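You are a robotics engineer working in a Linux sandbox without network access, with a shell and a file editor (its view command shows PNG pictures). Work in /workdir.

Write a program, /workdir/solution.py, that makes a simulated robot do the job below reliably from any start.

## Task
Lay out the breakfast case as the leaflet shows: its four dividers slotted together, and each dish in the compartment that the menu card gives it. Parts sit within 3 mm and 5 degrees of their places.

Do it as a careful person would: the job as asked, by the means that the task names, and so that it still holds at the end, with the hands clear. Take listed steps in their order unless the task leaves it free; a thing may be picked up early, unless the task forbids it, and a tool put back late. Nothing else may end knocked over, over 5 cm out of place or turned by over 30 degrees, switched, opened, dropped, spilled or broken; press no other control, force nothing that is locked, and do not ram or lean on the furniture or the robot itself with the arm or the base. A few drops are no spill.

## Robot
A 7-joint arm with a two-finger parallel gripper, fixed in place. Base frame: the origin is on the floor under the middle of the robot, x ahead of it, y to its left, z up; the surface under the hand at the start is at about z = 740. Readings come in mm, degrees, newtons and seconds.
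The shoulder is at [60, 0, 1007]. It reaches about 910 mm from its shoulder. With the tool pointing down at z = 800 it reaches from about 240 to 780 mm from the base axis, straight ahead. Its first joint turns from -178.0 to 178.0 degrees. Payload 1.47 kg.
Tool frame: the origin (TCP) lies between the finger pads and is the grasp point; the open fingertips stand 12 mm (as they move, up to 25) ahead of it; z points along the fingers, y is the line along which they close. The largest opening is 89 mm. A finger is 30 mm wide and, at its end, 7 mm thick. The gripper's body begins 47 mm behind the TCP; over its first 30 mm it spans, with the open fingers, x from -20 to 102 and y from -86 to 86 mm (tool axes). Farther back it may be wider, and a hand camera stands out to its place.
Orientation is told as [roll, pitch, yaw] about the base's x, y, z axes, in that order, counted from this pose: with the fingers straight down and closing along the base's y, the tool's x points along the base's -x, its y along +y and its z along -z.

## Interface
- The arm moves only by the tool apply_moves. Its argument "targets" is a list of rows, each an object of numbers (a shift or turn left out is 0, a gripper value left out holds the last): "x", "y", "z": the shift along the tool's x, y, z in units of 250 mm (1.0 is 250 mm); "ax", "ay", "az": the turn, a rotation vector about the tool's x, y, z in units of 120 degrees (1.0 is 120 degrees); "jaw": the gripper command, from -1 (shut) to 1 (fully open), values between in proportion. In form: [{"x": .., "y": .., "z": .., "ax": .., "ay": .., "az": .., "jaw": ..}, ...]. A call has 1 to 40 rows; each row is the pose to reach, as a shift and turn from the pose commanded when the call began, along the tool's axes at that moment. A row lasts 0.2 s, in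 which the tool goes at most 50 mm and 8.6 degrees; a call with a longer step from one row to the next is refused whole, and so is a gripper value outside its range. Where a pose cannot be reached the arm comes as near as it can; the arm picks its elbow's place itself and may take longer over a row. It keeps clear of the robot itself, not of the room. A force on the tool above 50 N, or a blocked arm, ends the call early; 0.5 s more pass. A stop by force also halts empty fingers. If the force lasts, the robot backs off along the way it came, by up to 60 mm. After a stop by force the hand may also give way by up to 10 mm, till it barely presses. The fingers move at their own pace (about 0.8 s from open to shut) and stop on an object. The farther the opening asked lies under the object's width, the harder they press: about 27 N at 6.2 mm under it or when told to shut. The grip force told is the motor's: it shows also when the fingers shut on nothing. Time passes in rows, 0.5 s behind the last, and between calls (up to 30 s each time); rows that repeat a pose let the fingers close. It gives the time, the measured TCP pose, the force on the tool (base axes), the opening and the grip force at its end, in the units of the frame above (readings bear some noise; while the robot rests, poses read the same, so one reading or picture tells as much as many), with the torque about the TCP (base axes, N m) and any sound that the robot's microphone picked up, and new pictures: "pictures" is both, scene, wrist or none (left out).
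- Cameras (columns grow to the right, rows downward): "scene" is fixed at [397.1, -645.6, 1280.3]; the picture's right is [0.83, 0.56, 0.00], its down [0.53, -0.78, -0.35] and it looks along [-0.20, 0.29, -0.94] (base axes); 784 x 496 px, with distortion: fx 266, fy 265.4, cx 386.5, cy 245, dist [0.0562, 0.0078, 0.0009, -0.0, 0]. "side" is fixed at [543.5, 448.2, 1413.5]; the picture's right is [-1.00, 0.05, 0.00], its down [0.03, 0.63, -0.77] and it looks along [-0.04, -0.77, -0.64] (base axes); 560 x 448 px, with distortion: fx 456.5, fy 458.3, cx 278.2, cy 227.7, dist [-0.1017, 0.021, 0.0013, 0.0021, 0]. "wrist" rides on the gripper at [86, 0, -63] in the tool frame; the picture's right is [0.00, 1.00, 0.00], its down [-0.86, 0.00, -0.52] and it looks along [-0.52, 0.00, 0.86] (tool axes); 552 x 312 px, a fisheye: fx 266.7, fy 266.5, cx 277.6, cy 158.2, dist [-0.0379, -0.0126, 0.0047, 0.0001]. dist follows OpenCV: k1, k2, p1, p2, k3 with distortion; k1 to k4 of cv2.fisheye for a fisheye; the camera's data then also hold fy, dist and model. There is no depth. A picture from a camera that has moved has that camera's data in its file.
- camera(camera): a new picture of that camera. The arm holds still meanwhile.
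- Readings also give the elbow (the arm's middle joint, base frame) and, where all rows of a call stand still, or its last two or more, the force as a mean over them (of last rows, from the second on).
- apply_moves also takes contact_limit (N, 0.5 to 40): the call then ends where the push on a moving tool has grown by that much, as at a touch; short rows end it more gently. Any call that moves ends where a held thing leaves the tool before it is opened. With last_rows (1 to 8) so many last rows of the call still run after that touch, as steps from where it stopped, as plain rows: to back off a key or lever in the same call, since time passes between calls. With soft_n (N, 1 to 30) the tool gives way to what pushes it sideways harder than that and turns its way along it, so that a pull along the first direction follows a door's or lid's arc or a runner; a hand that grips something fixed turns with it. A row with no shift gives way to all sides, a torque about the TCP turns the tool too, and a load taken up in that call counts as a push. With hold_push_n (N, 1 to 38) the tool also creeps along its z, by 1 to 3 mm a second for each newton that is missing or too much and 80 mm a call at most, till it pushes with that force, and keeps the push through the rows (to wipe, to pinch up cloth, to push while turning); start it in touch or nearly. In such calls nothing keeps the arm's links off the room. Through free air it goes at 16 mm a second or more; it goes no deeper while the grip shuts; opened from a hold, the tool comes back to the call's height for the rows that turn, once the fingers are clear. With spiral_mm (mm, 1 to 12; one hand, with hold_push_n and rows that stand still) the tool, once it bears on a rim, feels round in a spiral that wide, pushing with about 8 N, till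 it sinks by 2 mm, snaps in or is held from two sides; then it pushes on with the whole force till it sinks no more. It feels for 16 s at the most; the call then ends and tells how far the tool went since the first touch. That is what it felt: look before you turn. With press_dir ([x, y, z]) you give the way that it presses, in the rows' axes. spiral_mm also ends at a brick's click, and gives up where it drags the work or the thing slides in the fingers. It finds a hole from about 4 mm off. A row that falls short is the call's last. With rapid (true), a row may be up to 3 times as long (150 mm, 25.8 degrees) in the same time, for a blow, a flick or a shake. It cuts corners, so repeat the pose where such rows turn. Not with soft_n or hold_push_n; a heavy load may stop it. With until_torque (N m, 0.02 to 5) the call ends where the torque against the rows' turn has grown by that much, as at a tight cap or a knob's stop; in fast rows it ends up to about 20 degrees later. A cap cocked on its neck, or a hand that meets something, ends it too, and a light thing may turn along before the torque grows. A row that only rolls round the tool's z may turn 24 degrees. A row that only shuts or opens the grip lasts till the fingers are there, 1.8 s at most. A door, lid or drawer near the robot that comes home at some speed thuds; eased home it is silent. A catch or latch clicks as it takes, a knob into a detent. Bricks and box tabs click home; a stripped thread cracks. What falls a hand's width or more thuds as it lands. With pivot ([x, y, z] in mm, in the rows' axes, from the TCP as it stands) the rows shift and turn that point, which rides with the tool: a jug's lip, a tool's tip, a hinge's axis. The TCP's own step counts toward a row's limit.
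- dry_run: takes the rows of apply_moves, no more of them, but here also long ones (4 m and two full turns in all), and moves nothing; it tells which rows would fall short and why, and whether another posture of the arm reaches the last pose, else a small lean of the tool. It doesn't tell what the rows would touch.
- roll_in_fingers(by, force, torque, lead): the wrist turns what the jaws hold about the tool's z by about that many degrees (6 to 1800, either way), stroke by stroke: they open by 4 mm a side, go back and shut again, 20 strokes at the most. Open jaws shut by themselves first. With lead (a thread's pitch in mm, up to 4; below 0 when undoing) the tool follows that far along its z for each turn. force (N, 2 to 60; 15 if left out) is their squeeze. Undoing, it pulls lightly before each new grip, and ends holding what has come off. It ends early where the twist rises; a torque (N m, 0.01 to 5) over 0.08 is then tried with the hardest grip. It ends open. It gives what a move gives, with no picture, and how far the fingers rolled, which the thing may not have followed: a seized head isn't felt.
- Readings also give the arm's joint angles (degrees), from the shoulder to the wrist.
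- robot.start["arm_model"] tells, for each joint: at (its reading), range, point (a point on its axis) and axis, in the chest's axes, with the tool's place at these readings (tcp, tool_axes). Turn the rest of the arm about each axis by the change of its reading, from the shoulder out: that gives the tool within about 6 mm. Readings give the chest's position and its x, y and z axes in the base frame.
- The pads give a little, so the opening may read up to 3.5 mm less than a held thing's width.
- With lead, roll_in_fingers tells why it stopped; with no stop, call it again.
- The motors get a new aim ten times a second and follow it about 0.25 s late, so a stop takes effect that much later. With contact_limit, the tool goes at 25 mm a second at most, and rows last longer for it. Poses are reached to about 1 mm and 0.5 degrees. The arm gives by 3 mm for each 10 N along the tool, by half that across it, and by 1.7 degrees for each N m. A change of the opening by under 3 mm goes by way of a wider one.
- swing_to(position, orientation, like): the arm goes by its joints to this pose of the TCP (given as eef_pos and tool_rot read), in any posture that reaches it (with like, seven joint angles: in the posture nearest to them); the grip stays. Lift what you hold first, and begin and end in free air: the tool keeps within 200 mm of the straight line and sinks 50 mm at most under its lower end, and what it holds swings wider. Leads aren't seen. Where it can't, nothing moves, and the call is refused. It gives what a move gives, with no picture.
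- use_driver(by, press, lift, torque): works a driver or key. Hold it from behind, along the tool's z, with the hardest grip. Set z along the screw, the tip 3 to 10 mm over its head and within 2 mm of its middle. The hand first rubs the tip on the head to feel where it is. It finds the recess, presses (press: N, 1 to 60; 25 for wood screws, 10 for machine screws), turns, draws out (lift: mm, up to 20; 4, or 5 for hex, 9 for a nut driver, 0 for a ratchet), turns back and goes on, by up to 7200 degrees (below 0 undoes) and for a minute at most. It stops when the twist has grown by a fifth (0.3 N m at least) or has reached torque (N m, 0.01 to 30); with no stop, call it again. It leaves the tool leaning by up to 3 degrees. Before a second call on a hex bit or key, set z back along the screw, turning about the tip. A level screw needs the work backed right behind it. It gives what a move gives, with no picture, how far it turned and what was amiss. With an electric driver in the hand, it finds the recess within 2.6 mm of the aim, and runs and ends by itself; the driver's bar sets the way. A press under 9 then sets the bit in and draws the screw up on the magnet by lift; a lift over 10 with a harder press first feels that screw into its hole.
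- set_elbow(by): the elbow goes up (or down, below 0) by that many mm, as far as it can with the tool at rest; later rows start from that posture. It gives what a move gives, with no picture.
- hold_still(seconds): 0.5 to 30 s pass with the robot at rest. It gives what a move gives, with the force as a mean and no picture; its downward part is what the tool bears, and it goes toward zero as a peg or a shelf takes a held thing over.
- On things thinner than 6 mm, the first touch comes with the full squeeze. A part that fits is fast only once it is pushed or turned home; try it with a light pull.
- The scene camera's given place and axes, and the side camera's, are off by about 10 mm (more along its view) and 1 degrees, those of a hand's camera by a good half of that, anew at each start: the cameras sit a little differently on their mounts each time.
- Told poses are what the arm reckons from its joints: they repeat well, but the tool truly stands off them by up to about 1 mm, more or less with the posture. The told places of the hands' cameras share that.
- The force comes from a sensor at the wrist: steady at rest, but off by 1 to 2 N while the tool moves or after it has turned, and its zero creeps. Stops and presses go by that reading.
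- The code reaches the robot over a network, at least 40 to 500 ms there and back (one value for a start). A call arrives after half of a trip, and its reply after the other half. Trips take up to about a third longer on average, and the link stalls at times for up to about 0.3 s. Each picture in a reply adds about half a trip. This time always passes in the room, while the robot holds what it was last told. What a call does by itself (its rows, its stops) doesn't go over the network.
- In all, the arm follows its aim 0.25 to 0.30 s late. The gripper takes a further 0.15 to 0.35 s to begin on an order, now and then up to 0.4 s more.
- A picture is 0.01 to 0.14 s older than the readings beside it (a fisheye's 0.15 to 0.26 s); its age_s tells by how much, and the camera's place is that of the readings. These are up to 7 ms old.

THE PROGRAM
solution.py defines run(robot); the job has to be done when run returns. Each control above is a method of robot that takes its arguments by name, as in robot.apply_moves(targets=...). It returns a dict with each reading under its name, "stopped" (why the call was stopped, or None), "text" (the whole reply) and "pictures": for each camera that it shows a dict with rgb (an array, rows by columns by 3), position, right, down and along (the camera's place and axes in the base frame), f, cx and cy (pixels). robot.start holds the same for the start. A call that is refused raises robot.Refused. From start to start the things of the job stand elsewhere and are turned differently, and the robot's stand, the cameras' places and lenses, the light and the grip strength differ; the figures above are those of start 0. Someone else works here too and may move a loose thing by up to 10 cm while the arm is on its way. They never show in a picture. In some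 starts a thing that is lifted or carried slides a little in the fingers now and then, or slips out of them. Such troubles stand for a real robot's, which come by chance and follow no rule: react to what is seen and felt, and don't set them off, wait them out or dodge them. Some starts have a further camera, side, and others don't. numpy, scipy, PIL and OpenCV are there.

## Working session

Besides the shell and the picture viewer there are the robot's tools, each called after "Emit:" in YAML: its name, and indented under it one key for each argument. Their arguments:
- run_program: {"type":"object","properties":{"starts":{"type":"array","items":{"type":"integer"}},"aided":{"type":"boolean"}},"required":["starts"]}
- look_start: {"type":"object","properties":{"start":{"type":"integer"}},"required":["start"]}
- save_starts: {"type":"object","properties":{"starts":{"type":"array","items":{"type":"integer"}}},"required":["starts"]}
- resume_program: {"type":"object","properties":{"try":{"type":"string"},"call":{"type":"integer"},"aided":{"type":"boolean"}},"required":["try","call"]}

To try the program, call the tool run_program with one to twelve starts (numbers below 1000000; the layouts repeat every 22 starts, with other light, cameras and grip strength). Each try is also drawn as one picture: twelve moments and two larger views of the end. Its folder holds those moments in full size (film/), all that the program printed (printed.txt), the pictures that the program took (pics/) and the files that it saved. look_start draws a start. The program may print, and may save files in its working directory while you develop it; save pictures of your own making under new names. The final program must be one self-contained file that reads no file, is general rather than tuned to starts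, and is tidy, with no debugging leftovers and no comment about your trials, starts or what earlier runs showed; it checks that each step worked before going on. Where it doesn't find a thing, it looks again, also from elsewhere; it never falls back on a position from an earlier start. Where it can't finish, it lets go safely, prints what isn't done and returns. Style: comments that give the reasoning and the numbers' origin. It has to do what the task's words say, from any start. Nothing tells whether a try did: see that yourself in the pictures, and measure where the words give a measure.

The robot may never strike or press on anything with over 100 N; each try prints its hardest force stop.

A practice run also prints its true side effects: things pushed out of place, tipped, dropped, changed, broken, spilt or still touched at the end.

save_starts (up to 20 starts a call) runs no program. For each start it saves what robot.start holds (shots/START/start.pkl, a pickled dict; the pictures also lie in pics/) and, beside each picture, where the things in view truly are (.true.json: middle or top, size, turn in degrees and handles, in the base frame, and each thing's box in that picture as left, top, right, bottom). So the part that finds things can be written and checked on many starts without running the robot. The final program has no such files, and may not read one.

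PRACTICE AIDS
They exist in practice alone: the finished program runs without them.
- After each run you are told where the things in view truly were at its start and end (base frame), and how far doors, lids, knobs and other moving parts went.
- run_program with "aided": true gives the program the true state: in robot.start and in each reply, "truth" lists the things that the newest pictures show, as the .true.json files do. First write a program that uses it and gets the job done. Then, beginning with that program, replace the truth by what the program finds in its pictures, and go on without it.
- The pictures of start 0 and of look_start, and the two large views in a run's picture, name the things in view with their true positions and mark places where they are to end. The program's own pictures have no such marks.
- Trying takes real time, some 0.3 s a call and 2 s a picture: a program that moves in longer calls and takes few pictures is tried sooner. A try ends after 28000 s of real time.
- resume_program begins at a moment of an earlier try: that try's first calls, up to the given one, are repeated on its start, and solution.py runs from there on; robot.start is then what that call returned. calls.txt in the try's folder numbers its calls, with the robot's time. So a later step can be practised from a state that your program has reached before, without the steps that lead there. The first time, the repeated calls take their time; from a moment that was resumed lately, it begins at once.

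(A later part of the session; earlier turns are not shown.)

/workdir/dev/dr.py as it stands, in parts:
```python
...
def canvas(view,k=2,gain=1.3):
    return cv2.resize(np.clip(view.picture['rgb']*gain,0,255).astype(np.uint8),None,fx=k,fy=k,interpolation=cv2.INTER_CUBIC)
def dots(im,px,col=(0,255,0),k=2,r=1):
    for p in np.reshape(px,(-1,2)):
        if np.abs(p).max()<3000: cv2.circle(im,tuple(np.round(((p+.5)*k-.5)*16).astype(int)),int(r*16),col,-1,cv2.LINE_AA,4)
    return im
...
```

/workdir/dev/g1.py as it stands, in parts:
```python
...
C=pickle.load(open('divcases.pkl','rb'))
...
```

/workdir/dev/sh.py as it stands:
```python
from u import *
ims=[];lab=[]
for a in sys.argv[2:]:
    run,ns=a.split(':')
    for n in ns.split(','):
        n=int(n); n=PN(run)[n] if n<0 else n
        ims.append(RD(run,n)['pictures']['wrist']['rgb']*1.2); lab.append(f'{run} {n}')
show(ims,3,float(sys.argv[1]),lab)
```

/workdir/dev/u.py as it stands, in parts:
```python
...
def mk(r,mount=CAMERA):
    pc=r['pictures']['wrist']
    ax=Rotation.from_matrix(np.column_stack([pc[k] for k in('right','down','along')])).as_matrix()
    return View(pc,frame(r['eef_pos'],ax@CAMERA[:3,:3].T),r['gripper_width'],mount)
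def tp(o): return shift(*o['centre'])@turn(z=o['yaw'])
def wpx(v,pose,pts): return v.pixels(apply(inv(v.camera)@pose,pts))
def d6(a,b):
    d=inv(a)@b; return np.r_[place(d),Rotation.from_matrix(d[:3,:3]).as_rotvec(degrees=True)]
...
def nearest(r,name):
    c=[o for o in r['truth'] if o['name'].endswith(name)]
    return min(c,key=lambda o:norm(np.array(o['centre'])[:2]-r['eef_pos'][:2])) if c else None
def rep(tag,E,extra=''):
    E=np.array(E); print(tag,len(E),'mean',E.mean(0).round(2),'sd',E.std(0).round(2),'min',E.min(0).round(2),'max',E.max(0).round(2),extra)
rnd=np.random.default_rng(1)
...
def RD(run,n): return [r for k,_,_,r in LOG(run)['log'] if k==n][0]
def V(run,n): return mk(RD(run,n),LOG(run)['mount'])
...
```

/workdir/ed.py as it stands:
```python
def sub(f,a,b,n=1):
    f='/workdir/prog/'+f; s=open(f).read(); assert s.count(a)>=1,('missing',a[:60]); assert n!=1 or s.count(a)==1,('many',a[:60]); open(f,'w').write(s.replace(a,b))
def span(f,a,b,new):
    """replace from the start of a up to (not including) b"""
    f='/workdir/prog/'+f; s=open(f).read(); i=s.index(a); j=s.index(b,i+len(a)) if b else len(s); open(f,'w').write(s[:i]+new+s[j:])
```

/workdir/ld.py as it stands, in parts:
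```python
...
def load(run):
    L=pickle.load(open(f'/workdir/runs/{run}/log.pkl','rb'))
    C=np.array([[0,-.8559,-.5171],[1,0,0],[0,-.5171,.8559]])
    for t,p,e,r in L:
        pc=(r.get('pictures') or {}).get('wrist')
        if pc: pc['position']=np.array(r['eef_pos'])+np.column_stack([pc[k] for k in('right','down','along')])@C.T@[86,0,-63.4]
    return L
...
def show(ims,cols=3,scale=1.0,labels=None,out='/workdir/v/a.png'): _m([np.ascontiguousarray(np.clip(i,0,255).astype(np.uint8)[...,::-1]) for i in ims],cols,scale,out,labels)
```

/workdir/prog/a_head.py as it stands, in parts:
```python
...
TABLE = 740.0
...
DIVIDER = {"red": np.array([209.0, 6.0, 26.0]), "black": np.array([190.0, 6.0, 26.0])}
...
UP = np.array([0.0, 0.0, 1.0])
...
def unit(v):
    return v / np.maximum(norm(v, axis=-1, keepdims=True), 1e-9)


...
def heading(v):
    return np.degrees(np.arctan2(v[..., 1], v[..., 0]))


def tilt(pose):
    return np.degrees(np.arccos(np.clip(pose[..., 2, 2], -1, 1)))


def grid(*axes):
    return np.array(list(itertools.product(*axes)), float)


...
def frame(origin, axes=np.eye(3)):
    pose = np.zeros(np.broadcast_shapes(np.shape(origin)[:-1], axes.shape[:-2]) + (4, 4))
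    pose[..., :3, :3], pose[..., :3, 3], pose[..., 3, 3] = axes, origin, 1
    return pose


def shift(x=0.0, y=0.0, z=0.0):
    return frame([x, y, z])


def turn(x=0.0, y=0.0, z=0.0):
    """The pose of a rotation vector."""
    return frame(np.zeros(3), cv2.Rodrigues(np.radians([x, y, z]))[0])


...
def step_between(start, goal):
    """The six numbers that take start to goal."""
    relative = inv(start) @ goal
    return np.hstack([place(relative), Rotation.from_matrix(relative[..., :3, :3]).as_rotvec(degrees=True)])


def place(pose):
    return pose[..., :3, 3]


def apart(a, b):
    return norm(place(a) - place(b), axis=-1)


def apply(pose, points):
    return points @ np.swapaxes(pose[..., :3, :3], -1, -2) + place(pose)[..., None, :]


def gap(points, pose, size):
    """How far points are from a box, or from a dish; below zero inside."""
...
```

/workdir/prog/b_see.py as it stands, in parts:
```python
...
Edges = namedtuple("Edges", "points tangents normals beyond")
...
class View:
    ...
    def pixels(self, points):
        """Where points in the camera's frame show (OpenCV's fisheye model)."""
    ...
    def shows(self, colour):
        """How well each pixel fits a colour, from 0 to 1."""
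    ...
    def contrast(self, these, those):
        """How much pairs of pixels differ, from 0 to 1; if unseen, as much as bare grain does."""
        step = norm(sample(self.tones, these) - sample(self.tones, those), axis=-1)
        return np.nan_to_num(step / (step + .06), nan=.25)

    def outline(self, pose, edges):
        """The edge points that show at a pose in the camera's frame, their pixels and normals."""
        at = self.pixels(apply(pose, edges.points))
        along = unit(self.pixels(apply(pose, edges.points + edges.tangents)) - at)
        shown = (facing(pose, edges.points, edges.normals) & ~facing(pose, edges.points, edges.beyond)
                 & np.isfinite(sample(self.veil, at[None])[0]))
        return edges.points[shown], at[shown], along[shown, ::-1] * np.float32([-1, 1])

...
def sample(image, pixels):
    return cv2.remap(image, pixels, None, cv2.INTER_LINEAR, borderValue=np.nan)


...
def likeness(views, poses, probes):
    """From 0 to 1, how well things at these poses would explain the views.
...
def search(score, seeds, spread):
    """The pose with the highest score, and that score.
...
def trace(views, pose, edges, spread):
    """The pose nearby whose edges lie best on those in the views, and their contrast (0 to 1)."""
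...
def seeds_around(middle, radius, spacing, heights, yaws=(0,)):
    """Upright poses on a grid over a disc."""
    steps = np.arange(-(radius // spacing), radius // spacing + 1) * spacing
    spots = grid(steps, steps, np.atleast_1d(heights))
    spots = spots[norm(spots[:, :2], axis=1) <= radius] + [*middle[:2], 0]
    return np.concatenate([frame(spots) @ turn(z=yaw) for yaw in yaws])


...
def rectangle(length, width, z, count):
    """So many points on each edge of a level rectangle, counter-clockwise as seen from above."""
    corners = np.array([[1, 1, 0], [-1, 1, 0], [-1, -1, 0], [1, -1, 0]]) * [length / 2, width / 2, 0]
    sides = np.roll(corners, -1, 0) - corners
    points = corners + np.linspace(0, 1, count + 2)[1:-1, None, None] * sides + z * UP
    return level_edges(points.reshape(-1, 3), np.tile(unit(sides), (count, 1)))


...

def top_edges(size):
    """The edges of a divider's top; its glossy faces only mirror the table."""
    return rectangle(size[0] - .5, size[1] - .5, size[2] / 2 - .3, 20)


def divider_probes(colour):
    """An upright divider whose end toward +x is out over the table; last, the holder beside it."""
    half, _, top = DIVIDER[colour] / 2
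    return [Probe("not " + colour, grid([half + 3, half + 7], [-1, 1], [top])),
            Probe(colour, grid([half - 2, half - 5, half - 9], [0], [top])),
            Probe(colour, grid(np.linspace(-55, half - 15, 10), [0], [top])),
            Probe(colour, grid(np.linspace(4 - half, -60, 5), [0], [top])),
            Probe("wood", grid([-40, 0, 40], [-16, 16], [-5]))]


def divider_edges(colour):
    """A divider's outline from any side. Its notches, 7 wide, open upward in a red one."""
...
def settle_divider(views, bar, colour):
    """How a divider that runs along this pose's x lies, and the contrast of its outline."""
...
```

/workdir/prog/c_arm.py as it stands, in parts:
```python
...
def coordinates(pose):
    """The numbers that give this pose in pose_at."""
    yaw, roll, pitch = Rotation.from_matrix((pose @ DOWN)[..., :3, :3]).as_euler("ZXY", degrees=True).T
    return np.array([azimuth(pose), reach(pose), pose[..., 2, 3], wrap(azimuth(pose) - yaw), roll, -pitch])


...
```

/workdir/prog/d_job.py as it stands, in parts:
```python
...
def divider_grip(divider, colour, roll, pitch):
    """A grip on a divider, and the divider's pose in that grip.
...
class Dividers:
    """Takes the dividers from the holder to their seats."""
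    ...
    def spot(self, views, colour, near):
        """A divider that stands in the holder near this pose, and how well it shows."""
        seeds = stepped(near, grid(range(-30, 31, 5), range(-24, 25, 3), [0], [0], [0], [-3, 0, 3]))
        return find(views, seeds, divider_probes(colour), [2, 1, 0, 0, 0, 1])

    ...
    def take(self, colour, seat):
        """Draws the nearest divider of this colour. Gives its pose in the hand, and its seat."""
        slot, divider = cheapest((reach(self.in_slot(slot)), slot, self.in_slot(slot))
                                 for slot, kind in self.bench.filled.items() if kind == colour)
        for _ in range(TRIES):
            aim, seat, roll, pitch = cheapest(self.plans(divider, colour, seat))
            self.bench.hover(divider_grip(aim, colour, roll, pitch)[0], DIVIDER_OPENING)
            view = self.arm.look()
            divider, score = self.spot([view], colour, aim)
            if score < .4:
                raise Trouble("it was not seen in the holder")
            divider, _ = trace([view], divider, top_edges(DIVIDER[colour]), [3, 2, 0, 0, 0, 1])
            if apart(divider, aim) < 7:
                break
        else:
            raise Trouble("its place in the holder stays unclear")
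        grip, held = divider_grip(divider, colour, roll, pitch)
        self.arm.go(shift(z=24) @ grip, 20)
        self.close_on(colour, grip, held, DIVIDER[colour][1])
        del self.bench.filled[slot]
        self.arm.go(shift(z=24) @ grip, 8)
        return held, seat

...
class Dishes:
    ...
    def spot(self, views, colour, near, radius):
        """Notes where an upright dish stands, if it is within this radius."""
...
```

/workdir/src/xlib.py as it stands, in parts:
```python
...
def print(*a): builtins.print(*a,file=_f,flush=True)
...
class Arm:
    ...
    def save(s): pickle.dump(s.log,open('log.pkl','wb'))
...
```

```bash
cd /workdir/dev && cat > g2.py <<'E'
import u
from u import *
import g1
from multiprocessing import Pool
def clear_of(view,bars):
    clear=np.ones_like(view.veil)
    for pose,size in bars:
        k=np.argmax(size); piece=np.array(size,float); piece[k]/=8
        for x in np.arange(-3.5,4):
            corners=(grid(*[[-.5,.5]]*3)+x*np.eye(3)[k])*piece
            cv2.fillConvexPoly(clear,cv2.convexHull(view.pixels(apply(inv(view.camera)@pose,corners)).round().astype(np.int32)),0)
    return clear
def lines(views,near,colour,bars,mode):
    line = grid(np.linspace(-.46, .46, 10) * DIVIDER[colour][0], [0], [0])
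    seeds = seeds_around(place(near), 130, 9, TABLE + np.array([6, 20, 34]+[48]*(mode>0)), range(0, 180, 5))
    maps=[(.3+.7*np.nan_to_num(v.shows(colour),nan=1))*(.15+.85*clear_of(v,bars) if mode>1 else 1) for v in views]
    def score(poses):
        points, aside = apply(poses, line), 18 * unit(np.cross(UP, poses[:, None, :3, 0]))
        fits = []
        for view,m in zip(views,maps):
            left, middle, right = (view.pixels(apply(inv(view.camera), points + side * aside)) for side in (-1, 0, 1))
            fits.append(np.nan_to_num(sample(m, middle), nan=1) * np.sqrt(view.contrast(middle, left) * view.contrast(middle, right)))
        free = np.all([gap(points, *bar) > 4 for bar in bars + tried], 0)
        if mode==3: return np.where(free, np.sqrt(fits).mean(0), .3).mean(1)
        return np.sqrt(np.where(free, np.mean(fits, 0), .1)).mean(1)
    tried=[];Q=[]
    for _ in range(3):
        p,q=search(score, seeds, [6, 3, 5, 0, 4, 2]); tried.append((p,DIVIDER[colour])); Q.append(q)
    return [t[0] for t in tried],Q
def f(i):
    d=g1.C[i];o=d['o']; vs=[mk(r,d['mount']) for r in d['rs']]; out=[]
    for mode in (0,1,2,3):
        P,Q=lines(vs,frame(d['mid']),d['cur'],d['bars'],mode)
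        E=[np.r_[p[:3,:3].T@(place(p)-o['centre']),(heading(p[:3,0])-o['yaw']+90)%180-90] for p in P]
        ok=[abs(e[0])<40 and abs(e[1])<14 and abs(e[2])<17 and abs(e[3])<6 for e in E]
        out.append((ok.index(True) if any(ok) else 9,Q[0]))
    return i,round(norm(d['mid'][:2]-o['centre'][:2])),out
I=[i for i,d in enumerate(g1.C) if norm(d['mid'][:2]-d['o']['centre'][:2])<135]
with Pool(2) as P: R=P.map(f,I,1)
print(len(R))
for m in range(4): print(m,[(r[0],r[2][m][0]) for r in R if r[2][m][0]])
E
time timeout 570 python3 g2.py
```

```text
59
0 [(7, 1), (11, 2), (36, 9), (42, 1), (43, 1), (44, 9), (53, 2), (64, 1), (71, 1)]
1 [(7, 1), (11, 2), (36, 9), (42, 1), (43, 1), (44, 1), (53, 2), (64, 1), (71, 1)]
2 [(0, 1), (5, 9), (6, 1), (11, 1), (21, 1), (24, 1), (25, 9), (31, 1), (33, 1), (36, 9), (39, 1), (43, 1), (53, 2), (57, 1), (65, 9), (69, 1)]
3 [(0, 1), (5, 9), (6, 1), (11, 1), (21, 1), (22, 2), (24, 1), (25, 9), (31, 2), (32, 2), (33, 1), (34, 2), (36, 9), (39, 1), (43, 1), (53, 9), (57, 1), (64, 1), (65, 9), (69, 1)]
real	8m31.726s
user	16m32.674s
sys	0m0.473s
```

```bash
cd /workdir/dev && sed -n '1,/^    return \[t\[0\]/p' g2.py > g3.py && cat >> g3.py <<'E'
def f(i):
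    d=g1.C[i];o=d['o']; vs=[mk(r,d['mount']) for r in d['rs']]
    P,Q=lines(vs,frame(d['mid']),d['cur'],d['bars'],1)
    return [(p,q,*settle_divider(vs,p,d['cur'])) for p,q in zip(P,Q)]
if __name__=='__main__':
  with Pool(2) as P: R=P.map(f,range(len(g1.C)),1)
  pickle.dump(R,open('g3.pkl','wb'))
E
time python3 g3.py
```

```text
real	7m2.253s
user	13m49.094s
sys	0m0.629s
```

```bash
cd /workdir && cat > dev/lf.sh <<'E'
#!/bin/sh
sed -E 's/ +/ /g; s/\[ /[/g; s/stopped in row ([0-9]+): the force.*/STOP\1/; s/ cpu[0-9]+//; s/ M \[[^]]*\]//; s/ F \[[^]]*\]//; s/\. / /g; s/\.\]/]/g' /workdir/runs/$1/out.txt | cut -c1-130
E
chmod +x dev/lf.sh; dev/lf.sh 018_start127 | grep -v "^ find \|^ fit\|look_round\|let_go" | awk '/#199/&&!n{n=NR} n&&NR<n+62' 
```

```text
 find_fallen_divider #199 [512 355 776] t93 q0.62 short bla err [-0.1 -2.3 -0.9] -0.4 tilt 91
 cost 60
put_away black #199 [43, 528, 930, -130, 0, 0]
 #202 t520 [432.2, 377.5, 805.6] w 44.9 
 #203 t523 [438.9, 348.5, 787.5] w 44.9 
 #209 t536 [499.8, 426.9, 786.6] w 6.0 STOP10
lower #209 [44, 613, 787, -74, 0, 0]
 #211 t540 [510.9, 433.2, 778.8] w 6.0 STOP10
count #212 [44, 625, 779, -74, 0, 0]
 trace #224 [541 542 748] [1.8 -0.2 0 0 0 -0.1] q0.60 divider h err [1 -1 0] -0.5 tilt 0
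 settle_divider #224 [477 496 762] [0.1 -2.6 0.7 177.8 0.8 -0.2] q0.67 short bla err [0.1 1.4 -0.6] -0.0 tilt 0
 settle_divider #224 [611 580 762] [-0.1 0.6 0.7 3 0.1 0.4] q0.74 short bla err [-0.3 0.9 0.6] -0.2 tilt 0
 filled {-78: 'black', 78: 'black'}
take black #224 [44, 677, 930, 131, 0, 0]
 cost 652
 trace #227 [480 492 761] [6.7 3.5 0 0 0 1.7] q0.54 short bla err [-5 0.4 0 ] -0.8 tilt 0
 trace #229 [486 480 761] [-1.1 3.9 0 0 0 2.5] q0.51 short bla err [-18.4 1 0 ] -0.3 tilt 0
 trace #231 [484 482 761] [0.5 4.7 0 0 0 2.2] q0.56 short bla err [-15.8 1.3 0 ] -0.2 tilt 0
 #233 t589 [480.8, 489.5, 784.1] w 20.0 
slot_in black #235 [49, 645, 808, -68, 0, 10]
 trace #238 [620 233 816] [0.6 0.2 0 0 -0 0.2] q0.52 short bla err [-15.4 -0.7 -0.3] 0.3 tilt 0
lower #238 [22, 613, 839, 22, 0, 10]
 #240 t604 [595.7, 233.6, 799.5] w 6.0 STOP11
 #242 t608 [596.2, 232.5, 799.7] w 6.0 STOP11
 #244 t612 [596.1, 234.7, 799.7] w 6.0 STOP12
 #246 t616 [597.1, 233.2, 799.8] w 6.0 STOP10
 #248 t620 [595.2, 233.6, 799.8] w 6.0 STOP12
 TROUBLE in lower it did not go into its slot
put #248 [24, 583, 800, 24, 0, 10]
 #251 t630 [480.5, 489.1, 786.5] w 6.0 STOP13
lay black #253 [49, 645, 865, -68, 0, 10]
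recover black #253 [49, 645, 865, -68, 0, 10]
count #253 [49, 645, 865, -68, 0, 10]
 trace #264 [541 542 748] [2.6 0.5 0 0 0 -0 ] q0.59 divider h err [1 -0.6 0 ] -0.4 tilt 0
 settle_divider #264 [476 496 761] [0.4 -1.4 0.3 177.8 1.3 -0.8] q0.69 short bla err [0.5 1.2 -0.3] -0.7 tilt 0
 settle_divider #264 [611 579 761] [0.7 1.2 0.5 3.5 0 0.3] q0.72 short bla err [1 1.1 0.4] -0.3 tilt 0
 filled {-78: 'black', 78: 'black'}
take black #264 [44, 676, 930, 131, 0, 0]
 cost 652
 trace #267 [479 493 761] [7.6 3.5 0 0 0 2.2] q0.53 short bla err [-4.6 0.6 0 ] -0.8 tilt 0
 trace #269 [485 480 761] [-4 3 0 0 0 3.1] q0.54 short bla err [-18.9 1.3 0 ] -0.3 tilt 0
 trace #271 [481 487 761] [5.4 4.7 0 0 0 2.1] q0.52 short bla err [-10.3 1 0 ] -0.4 tilt 0
 trace #273 [481 489 761] [5.4 3.8 0 0 0 2.1] q0.56 short bla err [-8.8 0.4 0 ] -0.5 tilt 0
 #275 t681 [477.2, 496.2, 784.8] w 20.0 
slot_in black #277 [50, 648, 808, -68, 0, 10]
 trace #280 [620 234 816] [1.8 0.7 0 -0 0 -0.2] q0.49 short bla err [-7.6 -0.1 0.3] -0.0 tilt 0
lower #280 [22, 613, 839, 22, 0, 10]
 #282 t696 [594.1, 233.5, 800.3] w 6.0 STOP11
 #284 t700 [594.7, 232.4, 800.2] w 6.0 STOP10
 #286 t704 [594.3, 234.5, 800.0] w 6.0 STOP11
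 #288 t708 [595.4, 232.7, 800.1] w 6.0 STOP10
 #290 t712 [592.7, 232.6, 800.1] w 6.0 STOP11
 TROUBLE in lower it did not go into its slot
put #290 [24, 582, 800, 23, 0, 10]
 #293 t721 [476.8, 496.2, 787.7] w 6.0 STOP12
lay black #295 [50, 648, 865, -68, 0, 10]
recover black #295 [50, 648, 865, -68, 0, 10]
count #295 [50, 648, 865, -68, 0, 10]
 trace #306 [541 542 748] [2.5 -0.3 0 0 0 -0.5] q0.60 divider h err [1.1 -0.7 0 ] 0.0 tilt 0
 settle_divider #306 [475 498 762] [-0.9 -2.5 0.9 176.9 1.1 0.4] q0.67 short bla err [-0.6 0.9 -0.9] 0.3 tilt 0
 settle_divider #306 [611 579 761] [0.7 1.1 0.2 4.2 -0.1 0.1] q0.72 short bla err [0.5 0.9 0.2] -0.3 tilt 0
 filled {-78: 'black', 78: 'black'}
```

```bash
cd /workdir/dev && python3 sh.py 1.3 018_start127:224,227,229,238
```

```text
(no output)
```

View /workdir/v/a.png

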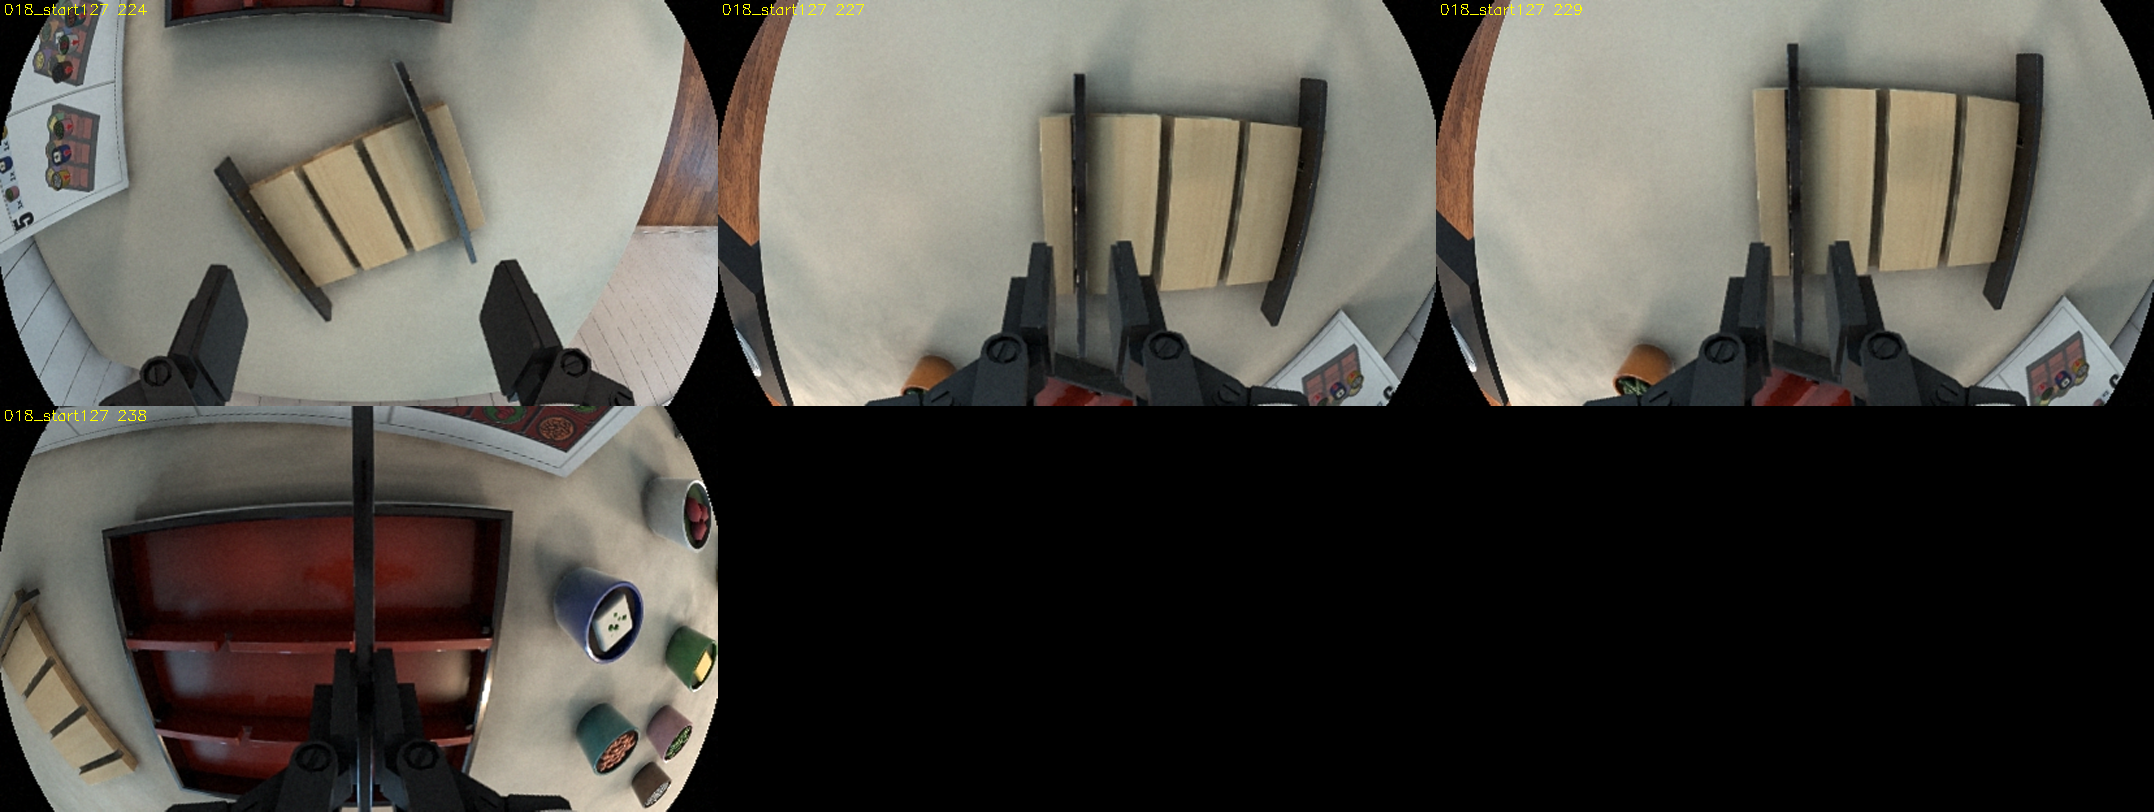

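```bash
cd /workdir/dev && cat t10.py; cat > g4.py <<'E'
from u import *
R='018_start127'; ims=[]
for n in (227,229):
    v=V(R,n); o=nearest(RD(R,n),'divider'); T=tp(o); T=T if T[:3,0]@v.tool[:3,0]>0 else T@turn(z=180)
    p,q=Dividers.spot(None,[v],'black',T); print(step_between(T,p).round(1),q)
    for P in (T,p):
        print([round(float(likeness([v],P[None],[pr])[0]),2) for pr in divider_probes('black')])
        im=canvas(v,2)
        for pr in divider_probes('black'): dots(im,wpx(v,P,pr.points),k=2)
        ims.append(im[:,430:680])
show(ims,4,1)
E
python3 g4.py
```

```text
from u import *
import re
from multiprocessing import Pool
def f(d):
    R=d.split('/')[-1]; L=open(d+'/out.txt').read(); out=[]
    for kind,col,n in re.findall(r'\n(take|slot_in) (red|black) #\d+.*\n(?: +cost.*\n)* +(?:find|fit) #(\d+)',L):
        r=RD(R,int(n)); v=V(R,int(n))
        c=[tp(o) for o in r.get('truth',[]) if o['name'].endswith(col+' divider')]
        if not c: continue
        T=min(c,key=lambda p:apart(p,v.tool)); T=T if T[:3,0]@v.tool[:3,0]>0 else T@turn(z=180)
        if kind=='take':
            for k in range(3):
                near=T@shift(*rnd.uniform(-15,15,2)*[1,.5])
                p,s=Dividers.spot(None,[v],col,near); p2,q=trace([v],p,top_edges(DIVIDER[col]),[3,2,0,0,0,1])
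                out.append((0,R,int(n),s,q,d6(T,p)[0],*d6(T,p2)[[0,1,5]]))
        else:
            for k in range(3):
                near=T@shift(rnd.uniform(-8,8))
                p,s=find([v],stepped(near,grid(range(-24,25,2),[0],[0],[0],[0],[0])),divider_probes(col)[:2],[1,.5,0,0,0,.3]); p2,q=trace([v],p,top_edges(DIVIDER[col]),[1,.5,0,0,0,.3])
                out.append((1,R,int(n),s,q,d6(T,p)[0],*d6(T,p2)[[0,1,5]],wpx(v,T,np.array([[DIVIDER[col][0]/2,0,13]]))[0,1]))
    return out
with Pool(2) as P: O=sum(P.map(f,sorted(glob.glob('/workdir/runs/01[1456]*'))),[])
for k in (0,1):
    o=[x for x in O if x[0]==k]; rep(k,[x[3:] for x in o]); print([(x[1],x[2],np.round(x[3:],1).tolist()) for x in o if abs(x[6])>2.6][::3][:22])
[-11.9  -2.8   0.    0.    0.   -2.5] 0.9720101322593548
[1.02, 1.02, 1.02, 1.01, 0.6]
[0.98, 0.91, 0.99, 1.02, 0.96]
[-17.3  -2.7   0.    0.    0.   -2.9] 0.9631861315797127
[1.02, 1.02, 1.02, 1.02, 0.52]
[0.9, 0.94, 1.01, 1.02, 0.95]
```

View /workdir/v/a.png

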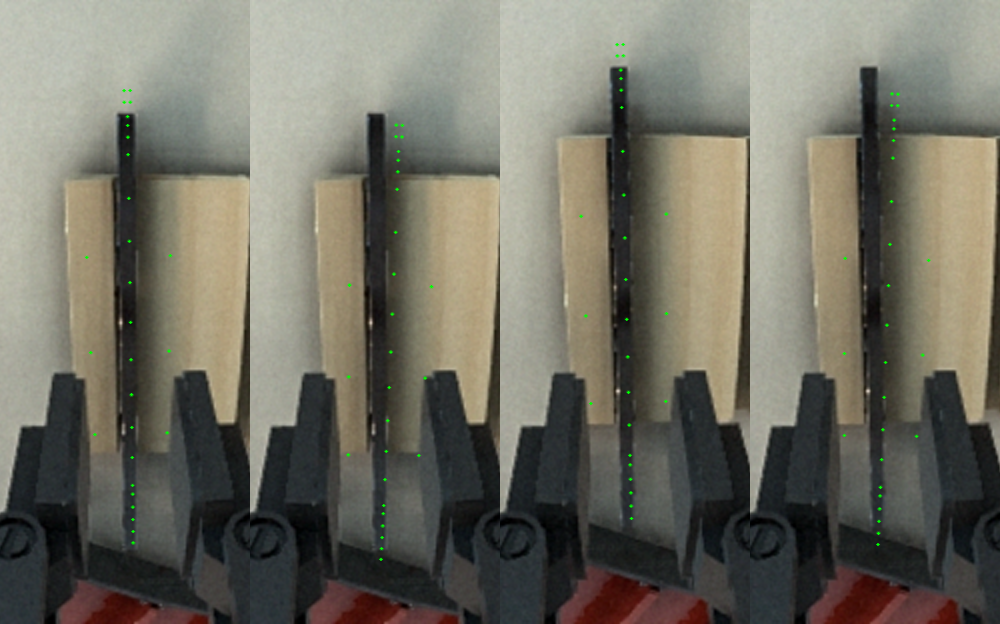

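```bash
cd /workdir/dev && cat > t12.py <<'E'
from u import *
import re
from multiprocessing import Pool
def f(d):
    R=d.split('/')[-1]; L=open(d+'/out.txt').read(); out=[]
    for kind,col,n in re.findall(r'\n(take) (red|black) #\d+.*\n(?: +cost.*\n)* +(?:find|fit) #(\d+)',L)[:7]:
        r=RD(R,int(n)); v=V(R,int(n))
        c=[tp(o) for o in r.get('truth',[]) if o['name'].endswith(col+' divider')]
        if not c: continue
        T=min(c,key=lambda p:apart(p,v.tool)); T=T if T[:3,0]@v.tool[:3,0]>0 else T@turn(z=180)
        for k in range(2):
            near=T@shift(*rnd.uniform(-15,15,2)*[1,.5])
            p,s=Dividers.spot(None,[v],col,near); p2,q=trace([v],p,top_edges(DIVIDER[col]),[3,2,0,0,0,1])
            p3,q3=trace([v],p2,top_edges(DIVIDER[col]),[12,.5,0,0,0,.3])
            out.append((R,int(n),s,q,q3,*d6(T,p2)[[0,1,5]],*d6(T,p3)[[0,1,5]]))
    return out
with Pool(2) as P: O=sum(P.map(f,sorted(glob.glob('/workdir/runs/01[145678]*'))),[])
rep(0,[x[2:] for x in O])
for x in O:
    if max(abs(x[5]),abs(x[8]))>2.2: print(x[0],x[1],np.round(x[2:],2).tolist())
E
time python3 t12.py
cat > g5.py <<'E'
from g3 import *
R=pickle.load(open('g3.pkl','rb'))
def feats(i):
    d=g1.C[i];o=d['o']; vs=[mk(r,d['mount']) for r in d['rs']]; colour=d['cur']; out=[]
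    line = grid(np.linspace(-.46, .46, 10) * DIVIDER[colour][0], [0], [0]); E=divider_edges(colour)
    masks=[cv2.erode(clear_of(v,d['bars']),np.ones((3,3))) for v in vs]
    for _,q0,p,c in R[i]:
        e=p[:3,:3].T@(place(p)-o['centre']); dt=tilt(p)-o['tilt']; dy=(heading(p[:3,0])-o['yaw']+90)%180-90
        ok=abs(e[0])<7 and norm(e[1:])<5 and abs(dt)<20 and abs(dy)<3; near=abs(e[0])<50 and norm(e[1:])<20 and abs(dy)<8
        points,aside=apply(p[None],line),18*unit(np.cross(UP,p[:3,0])); fits=[];cs=[];ms=[]
        for v,m in zip(vs,masks):
            l,mid,r=(v.pixels(apply(inv(v.camera),points+s*aside)) for s in(-1,0,1))
            fits.append((.3+.7*np.nan_to_num(sample(v.shows(colour),mid),nan=1))*np.sqrt(v.contrast(mid,l)*v.contrast(mid,r)))
            _,at,ou=v.outline(inv(v.camera)@p,E)
            if len(at): cs.append(v.contrast((at-ou)[None],(at+ou)[None])[0]); ms.append(sample(m,at[None])[0])
        free=np.all([gap(points,*b)>4 for b in d['bars']],0); cs=np.concatenate(cs); ms=np.concatenate(ms)
        out.append((int(ok)+int(near),q0,c,np.sqrt(np.where(free,np.mean(fits,0),.1)).mean(),ms.mean(),*e,dt,dy))
    return out
with Pool(2) as P: F=np.array(P.map(feats,range(len(R))))
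np.save('g5.npy',F)
S=F[...,2]*F[...,3]
for i,(f,s) in enumerate(zip(F,S)):
    d=g1.C[i]; far=norm(d['mid'][:2]-d['o']['centre'][:2])
    if f[s.argmax(),0]<2 or s.max()<.54: print(i,d['cur'][0],d['o']['tilt'],'far%.0f'%far,' | '.join('%d s%.2f l%.2f c%.2f m%.1f'%(x[0],y,x[3],x[2],x[4])+(str(x[5:].round().astype(int).tolist()) if x[0]==1 else '') for x,y in zip(f,s) if x[0] or y==s.max()))
E
python3 g5.py
```

```text
0 270 mean [ 0.97  0.72  0.76 -0.52 -0.15 -0.05 -0.27 -0.14 -0.05] sd [0.06 0.07 0.05 5.97 1.2  0.64 7.24 1.21 0.63] min [  0.58   0.47   0.5  -46.96  -8.44  -0.95 -32.72  -8.57  -0.69] max [ 1.02  0.84  0.84 32.28  2.    5.29 70.42  2.61  5.23] 
014_start89 126 [0.98, 0.62, 0.63, 1.02, -0.3, -0.13, -11.5, -0.32, -0.07]
014_start89 126 [0.98, 0.62, 0.63, 0.98, -0.23, -0.13, -13.94, -0.16, -0.13]
014_start89 144 [0.99, 0.62, 0.65, -0.04, -0.48, -0.14, -13.77, -0.41, -0.06]
014_start89 144 [0.99, 0.62, 0.65, -0.03, -0.44, -0.13, -13.55, -0.37, -0.06]
015_start88 112 [1.01, 0.51, 0.51, -3.23, -3.18, 5.29, 0.89, -2.59, 5.15]
015_start88 112 [1.01, 0.51, 0.51, -3.22, -3.19, 5.24, 1.02, -4.09, 5.23]
016_start107 34 [0.58, 0.49, 0.68, 29.7, 1.4, 0.71, 70.4, 1.67, 1.05]
016_start107 34 [0.58, 0.47, 0.67, 32.28, 1.32, 0.69, 70.42, 1.82, 0.61]
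016_start107 62 [0.6, 0.62, 0.64, -32.62, 0.21, -0.08, -32.63, 0.31, 0.25]
016_start107 62 [0.69, 0.47, 0.65, -36.59, 0.74, 0.94, -32.72, 0.33, 0.26]
016_start107 89 [0.7, 0.63, 0.65, -46.96, 0.71, 0.37, -25.38, 0.91, 0.49]
016_start107 89 [0.7, 0.63, 0.65, -46.94, 0.71, 0.55, -25.38, 0.97, 0.45]
016_start107 117 [0.6, 0.58, 0.75, 18.03, -0.04, 0.49, -1.19, 0.21, 0.78]
016_start107 117 [0.6, 0.58, 0.75, 18.16, -0.02, 0.49, -1.24, 0.13, 0.71]
017_start112 33 [0.97, 0.73, 0.76, -2.32, -0.95, 0.12, -1.76, -0.96, 0.1]
017_start112 33 [0.97, 0.73, 0.76, -2.34, -0.93, 0.1, -1.76, -0.97, 0.11]
018_start127 227 [0.97, 0.54, 0.7, -5.04, 0.43, -0.77, -1.28, 0.55, -0.52]
018_start127 227 [0.97, 0.54, 0.7, -5.06, 0.43, -0.76, -1.31, 0.55, -0.52]
018_start127 267 [0.95, 0.53, 0.72, -4.56, 0.57, -0.78, -0.65, 1.09, -0.27]
018_start127 267 [0.95, 0.53, 0.72, -4.61, 0.62, -0.82, -0.67, 1.14, -0.28]
018_start127 309 [0.94, 0.5, 0.7, -5.37, 0.21, 0.32, -0.94, 0.59, 0.36]
018_start127 309 [0.94, 0.5, 0.7, -5.1, 0.2, 0.32, -0.93, 0.59, 0.38]
0 r 7 far24 1 s0.52 l0.83 c0.62 m0.9[0, 7, -6, 22, -1]
9 r 7 far23 1 s0.52 l0.83 c0.63 m0.9[2, -6, -6, 17, 0]
16 b 90 far157 0 s0.38 l0.77 c0.49 m0.9
17 b 90 far319 0 s0.60 l0.87 c0.68 m0.2
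18 b 90 far301 0 s0.54 l0.90 c0.60 m0.2
19 b 90 far330 0 s0.49 l0.75 c0.65 m0.1
22 r 90 far113 1 s0.43 l0.78 c0.55 m0.9[0, 8, -6, -37, 0] | 0 s0.44 l0.77 c0.57 m0.9
23 r 90 far182 0 s0.41 l0.77 c0.53 m0.7
26 r 90 far189 0 s0.39 l0.69 c0.56 m0.3
35 r 17 far13 2 s0.49 l0.85 c0.57 m0.8
36 r 17 far118 0 s0.22 l0.32 c0.69 m0.1
37 r 17 far194 0 s0.42 l0.77 c0.54 m0.7
38 r 17 far217 1 s0.39 l0.74 c0.53 m0.6[49, 2, -4, 148, 2]
42 b 4 far11 0 s0.55 l0.90 c0.61 m0.2
43 b 4 far89 1 s0.49 l0.74 c0.66 m0.7[0, -1, -1, 172, 0]
45 b 4 far243 0 s0.30 l0.67 c0.45 m0.5
46 b 4 far175 0 s0.37 l0.74 c0.51 m0.3
58 b 19 far276 0 s0.55 l0.78 c0.70 m0.1
59 b 19 far233 0 s0.54 l0.78 c0.69 m0.1
60 b 19 far80 1 s0.58 l0.89 c0.64 m1.0[-1, 0, 10, -5, 0] | 1 s0.69 l0.91 c0.75 m1.0[16, 2, 19, 69, -2] | 1 s0.67 l0.91 c0.74 m1.0[16, 0, 19, 77, -2]
61 b 19 far25 1 s0.61 l0.93 c0.66 m1.0[-2, 0, 11, -8, -1] | 1 s0.67 l0.89 c0.75 m1.0[16, 0, 19, 77, -2] | 1 s0.55 l0.87 c0.63 m1.0[16, 1, 4, 143, 0]
66 b 19 far3 1 s0.62 l0.88 c0.71 m1.0[0, 2, -2, 142, 0]
70 b 20 far258 0 s0.28 l0.55 c0.51 m0.9
real	0m22.321s
user	0m32.119s
sys	0m3.076s
```

```bash
cd /workdir/dev && ./lf.sh 018_start128 | grep -v "^ fit\|look_round\|let_go" | awk '/DROP/{k++} k==2&&!n{n=NR} n&&NR<n+18'; python3 sh.py 1 014_start89:126 018_start128:186,188,191 015_start88:112
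```

```text
 TROUBLE in slot_in DROP
lay black #127 [-39, 693, 865, 6, 0, 10]
recover black #127 [-39, 693, 865, 6, 0, 10]
count #127 [-39, 693, 865, 6, 0, 10]
 find #136 [696 -124 748] t0 q0.84 divider h err [-3.3 -1.4 0 ] -1.7 tilt 0
 trace #136 [694 -127 748] [3.5 1 0 0 0 1.3] q0.66 divider h err [0.2 -0.4 0 ] -0.4 tilt 0
 find #136 [638 -65 761] t0 q0.10 
 find #136 [636 -65 761] t0 q0.26 
 find #136 [659 -105 761] t0 q0.10 
 find #136 [661 -103 761] t0 q0.29 
 find #136 [695 -160 761] t0 q0.10 divider h err [13.9 29.8 13 ] -2.7 tilt 0
 find #136 [728 -150 761] t0 q0.81 short bla err [-2.9 -24.5 2 ] 0.2 tilt 90
 settle_divider #136 [763 -141 764] [-35.7 8.5 2.5 46.4 -0.2 -0.7] q0.68 
 find #136 [687 -201 761] t0 q0.15 
 find #136 [689 -193 761] t0 q0.80 
 settle_divider #136 [704 -176 757] [-21.6 -6.2 -4.2 -126.6 4.6 1.1] q0.63 short bla err [30.4 9.1 -10.8] 2.0 tilt 90
 filled {}
 find_fallen_divider #147 [526 -457 778] t39 q0.52 Traceback (most recent call last):
  File "/workdir/dev/sh.py", line 7, in <module>
    ims.append(RD(run,n)['pictures']['wrist']['rgb']*1.2); lab.append(f'{run} {n}')
               ~~~~~~~~~~~~~~~~~~~~~^^^^^^^^^
KeyError: 'wrist'
```

View /workdir/v/a.png

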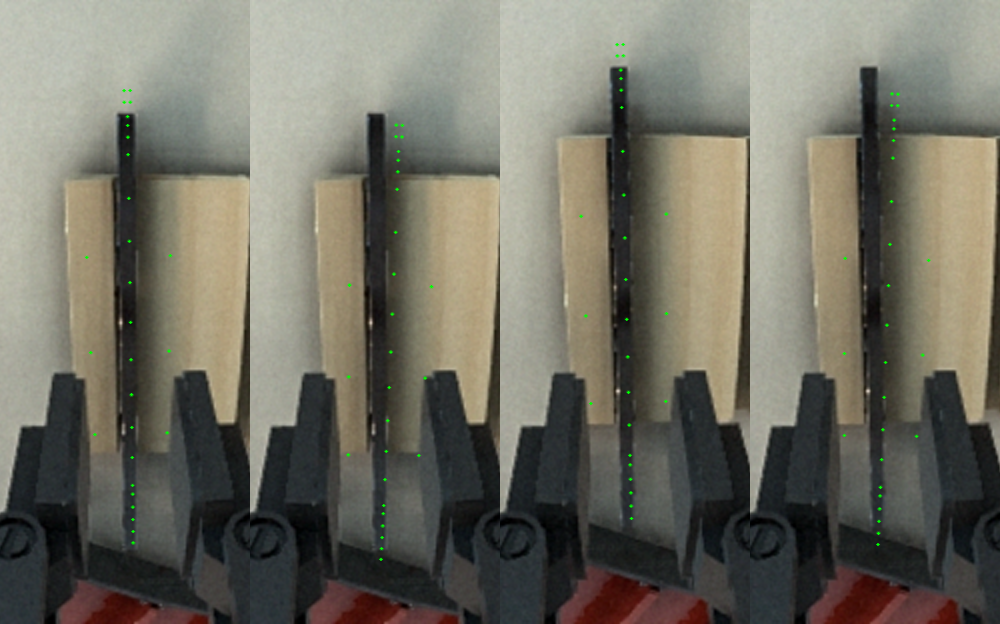

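```bash
cd /workdir/dev && python3 sh.py 1 014_start89:126 018_start128:136,193 
```

```text
(no output)
```

View /workdir/v/a.png

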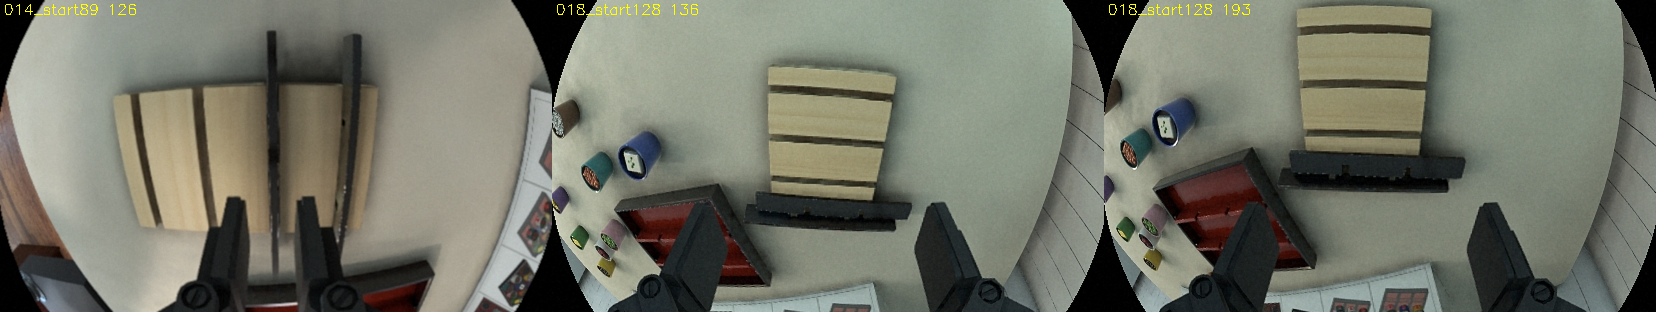

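```bash
cd /workdir && python3 - <<'E'
from ed import *
span('b_see.py','def top_edges(size):','def divider_probes','''def top_edges(colour):
    """The edges of a divider's top, but for the end toward -x; its glossy faces only mirror the table."""
    length, thick, height = DIVIDER[colour] - .5                  # less its rounded edges
    edges = rectangle(length, thick, height / 2, 20)
    return Edges(*(part[edges.points[:, 0] > 1 - length / 2] for part in edges))


''')
sub('d_job.py','''            divider, _ = trace([view], divider, top_edges(DIVIDER[colour]), [3, 2, 0, 0, 0, 1])
''','''            # Its shadow can pass for it by colour: the sides are traced first, then the end along them.
            for spread in ([3, 2, 0, 0, 0, 1], [12, .5, 0, 0, 0, .3]):
                divider, _ = trace([view], divider, top_edges(colour), spread)
''')
sub('d_job.py','top_edges(DIVIDER[colour])','top_edges(colour)')
E
cd dev; sed -i 's/top_edges(DIVIDER\[col\])/top_edges(col)/' t12.py; python3 t12.py | grep -v "start107\|015_start88"
cat > t13.py <<'E'
from u import *
import re
from multiprocessing import Pool
def f(d):
    R=d.split('/')[-1]; L=open(d+'/out.txt').read(); out=[]
    for col,n in re.findall(r'\nslot_in (red|black) #\d+.*\n(?: +cost.*\n)* +(?:find|fit) #(\d+)',L)[:5]:
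        r=RD(R,int(n)); v=V(R,int(n))
        c=[tp(o) for o in r.get('truth',[]) if o['name'].endswith(col+' divider')]
        if not c: continue
        T=min(c,key=lambda p:apart(p,v.tool)); T=T if T[:3,0]@v.tool[:3,0]>0 else T@turn(z=180)
        pitch=round(coordinates(v.tool)[5],-1); N=v.tool@divider_grip(T,col,0,pitch)[1]
        a=[trace([v],N,top_edges(col),[s,.5,0,0,0,.3]) for s in (1,4)]
        out.append((R,int(n),*d6(T,N)[[0,1,2]],a[0][1],d6(T,a[0][0])[0],d6(T,a[1][0])[0],wpx(v,T,np.array([[DIVIDER[col][0]/2,0,13]]))[0,1]))
    return out
with Pool(2) as P: O=sum(P.map(f,sorted(glob.glob('/workdir/runs/01[45678]*'))),[])
rep(0,[x[2:] for x in O])
for x in O:
    if max(abs(x[6]),abs(x[7]))>2: print(x[0],x[1],np.round(x[2:],1).tolist())
E
python3 t13.py
```

```text
0 270 mean [ 0.97  0.72  0.76 -0.74 -0.23 -0.06 -0.53 -0.24 -0.07] sd [0.06 0.05 0.05 6.79 1.45 0.64 7.13 1.45 0.66] min [  0.58   0.49   0.54 -49.3   -8.55  -2.37 -66.27  -9.26  -2.48] max [ 1.02  0.82  0.83 38.03  1.47  5.04 37.13  1.47  5.21] 
018_start127 115 [0.99, 0.7, 0.76, -2.27, 0.53, -0.26, -1.72, 0.54, -0.23]
018_start127 115 [0.99, 0.7, 0.76, -2.32, 0.53, -0.24, -1.71, 0.54, -0.23]
018_start127 227 [0.97, 0.58, 0.72, -12.59, 0.82, -0.79, -1.17, 0.57, -0.62]
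018_start127 227 [0.97, 0.58, 0.73, -12.58, 0.82, -0.73, -1.16, 0.58, -0.55]
018_start127 267 [0.95, 0.6, 0.75, -12.66, 1.11, -0.77, -0.64, 0.83, -0.7]
018_start127 267 [0.95, 0.6, 0.75, -12.68, 1.07, -0.74, -0.64, 0.84, -0.68]
018_start127 309 [0.94, 0.57, 0.71, -18.38, 0.74, 0.35, -0.29, 0.57, 0.8]
018_start127 309 [0.94, 0.57, 0.58, -23.34, -1.83, -2.37, -23.38, -1.92, -2.48]
0 97 mean [-1.19  0.03  0.27  0.76 -1.08 -1.22 23.47] sd [ 4.3   0.53  0.98  0.08  4.64  5.61 16.09] min [-24.19  -1.47  -0.94   0.49 -25.34 -33.3  -30.88] max [ 1.48  1.45  5.08  0.87  1.55  2.09 58.9 ] 
016_start104 60 [-2.1, 0.6, 0.0, 0.8, -2.4, -2.4, 8.4]
016_start104 79 [-1.4, 0.7, -0.7, 0.7, -2.0, -2.0, 9.7]
016_start105 96 [0.1, -0.1, 4.4, 0.8, -0.8, 2.1, 37.6]
016_start110 124 [-24.2, -0.1, 0.3, 0.5, -25.3, -29.8, -30.1]
016_start110 172 [-20.9, 0.2, 0.0, 0.6, -24.6, -24.8, -22.5]
018_start127 238 [-15.9, -1.0, -0.2, 0.5, -15.4, -23.2, -17.1]
018_start127 280 [-9.4, -0.8, 0.4, 0.5, -7.6, -1.5, -1.3]
018_start127 343 [-22.6, -0.3, 1.1, 0.5, -24.8, -33.3, -30.9]
```

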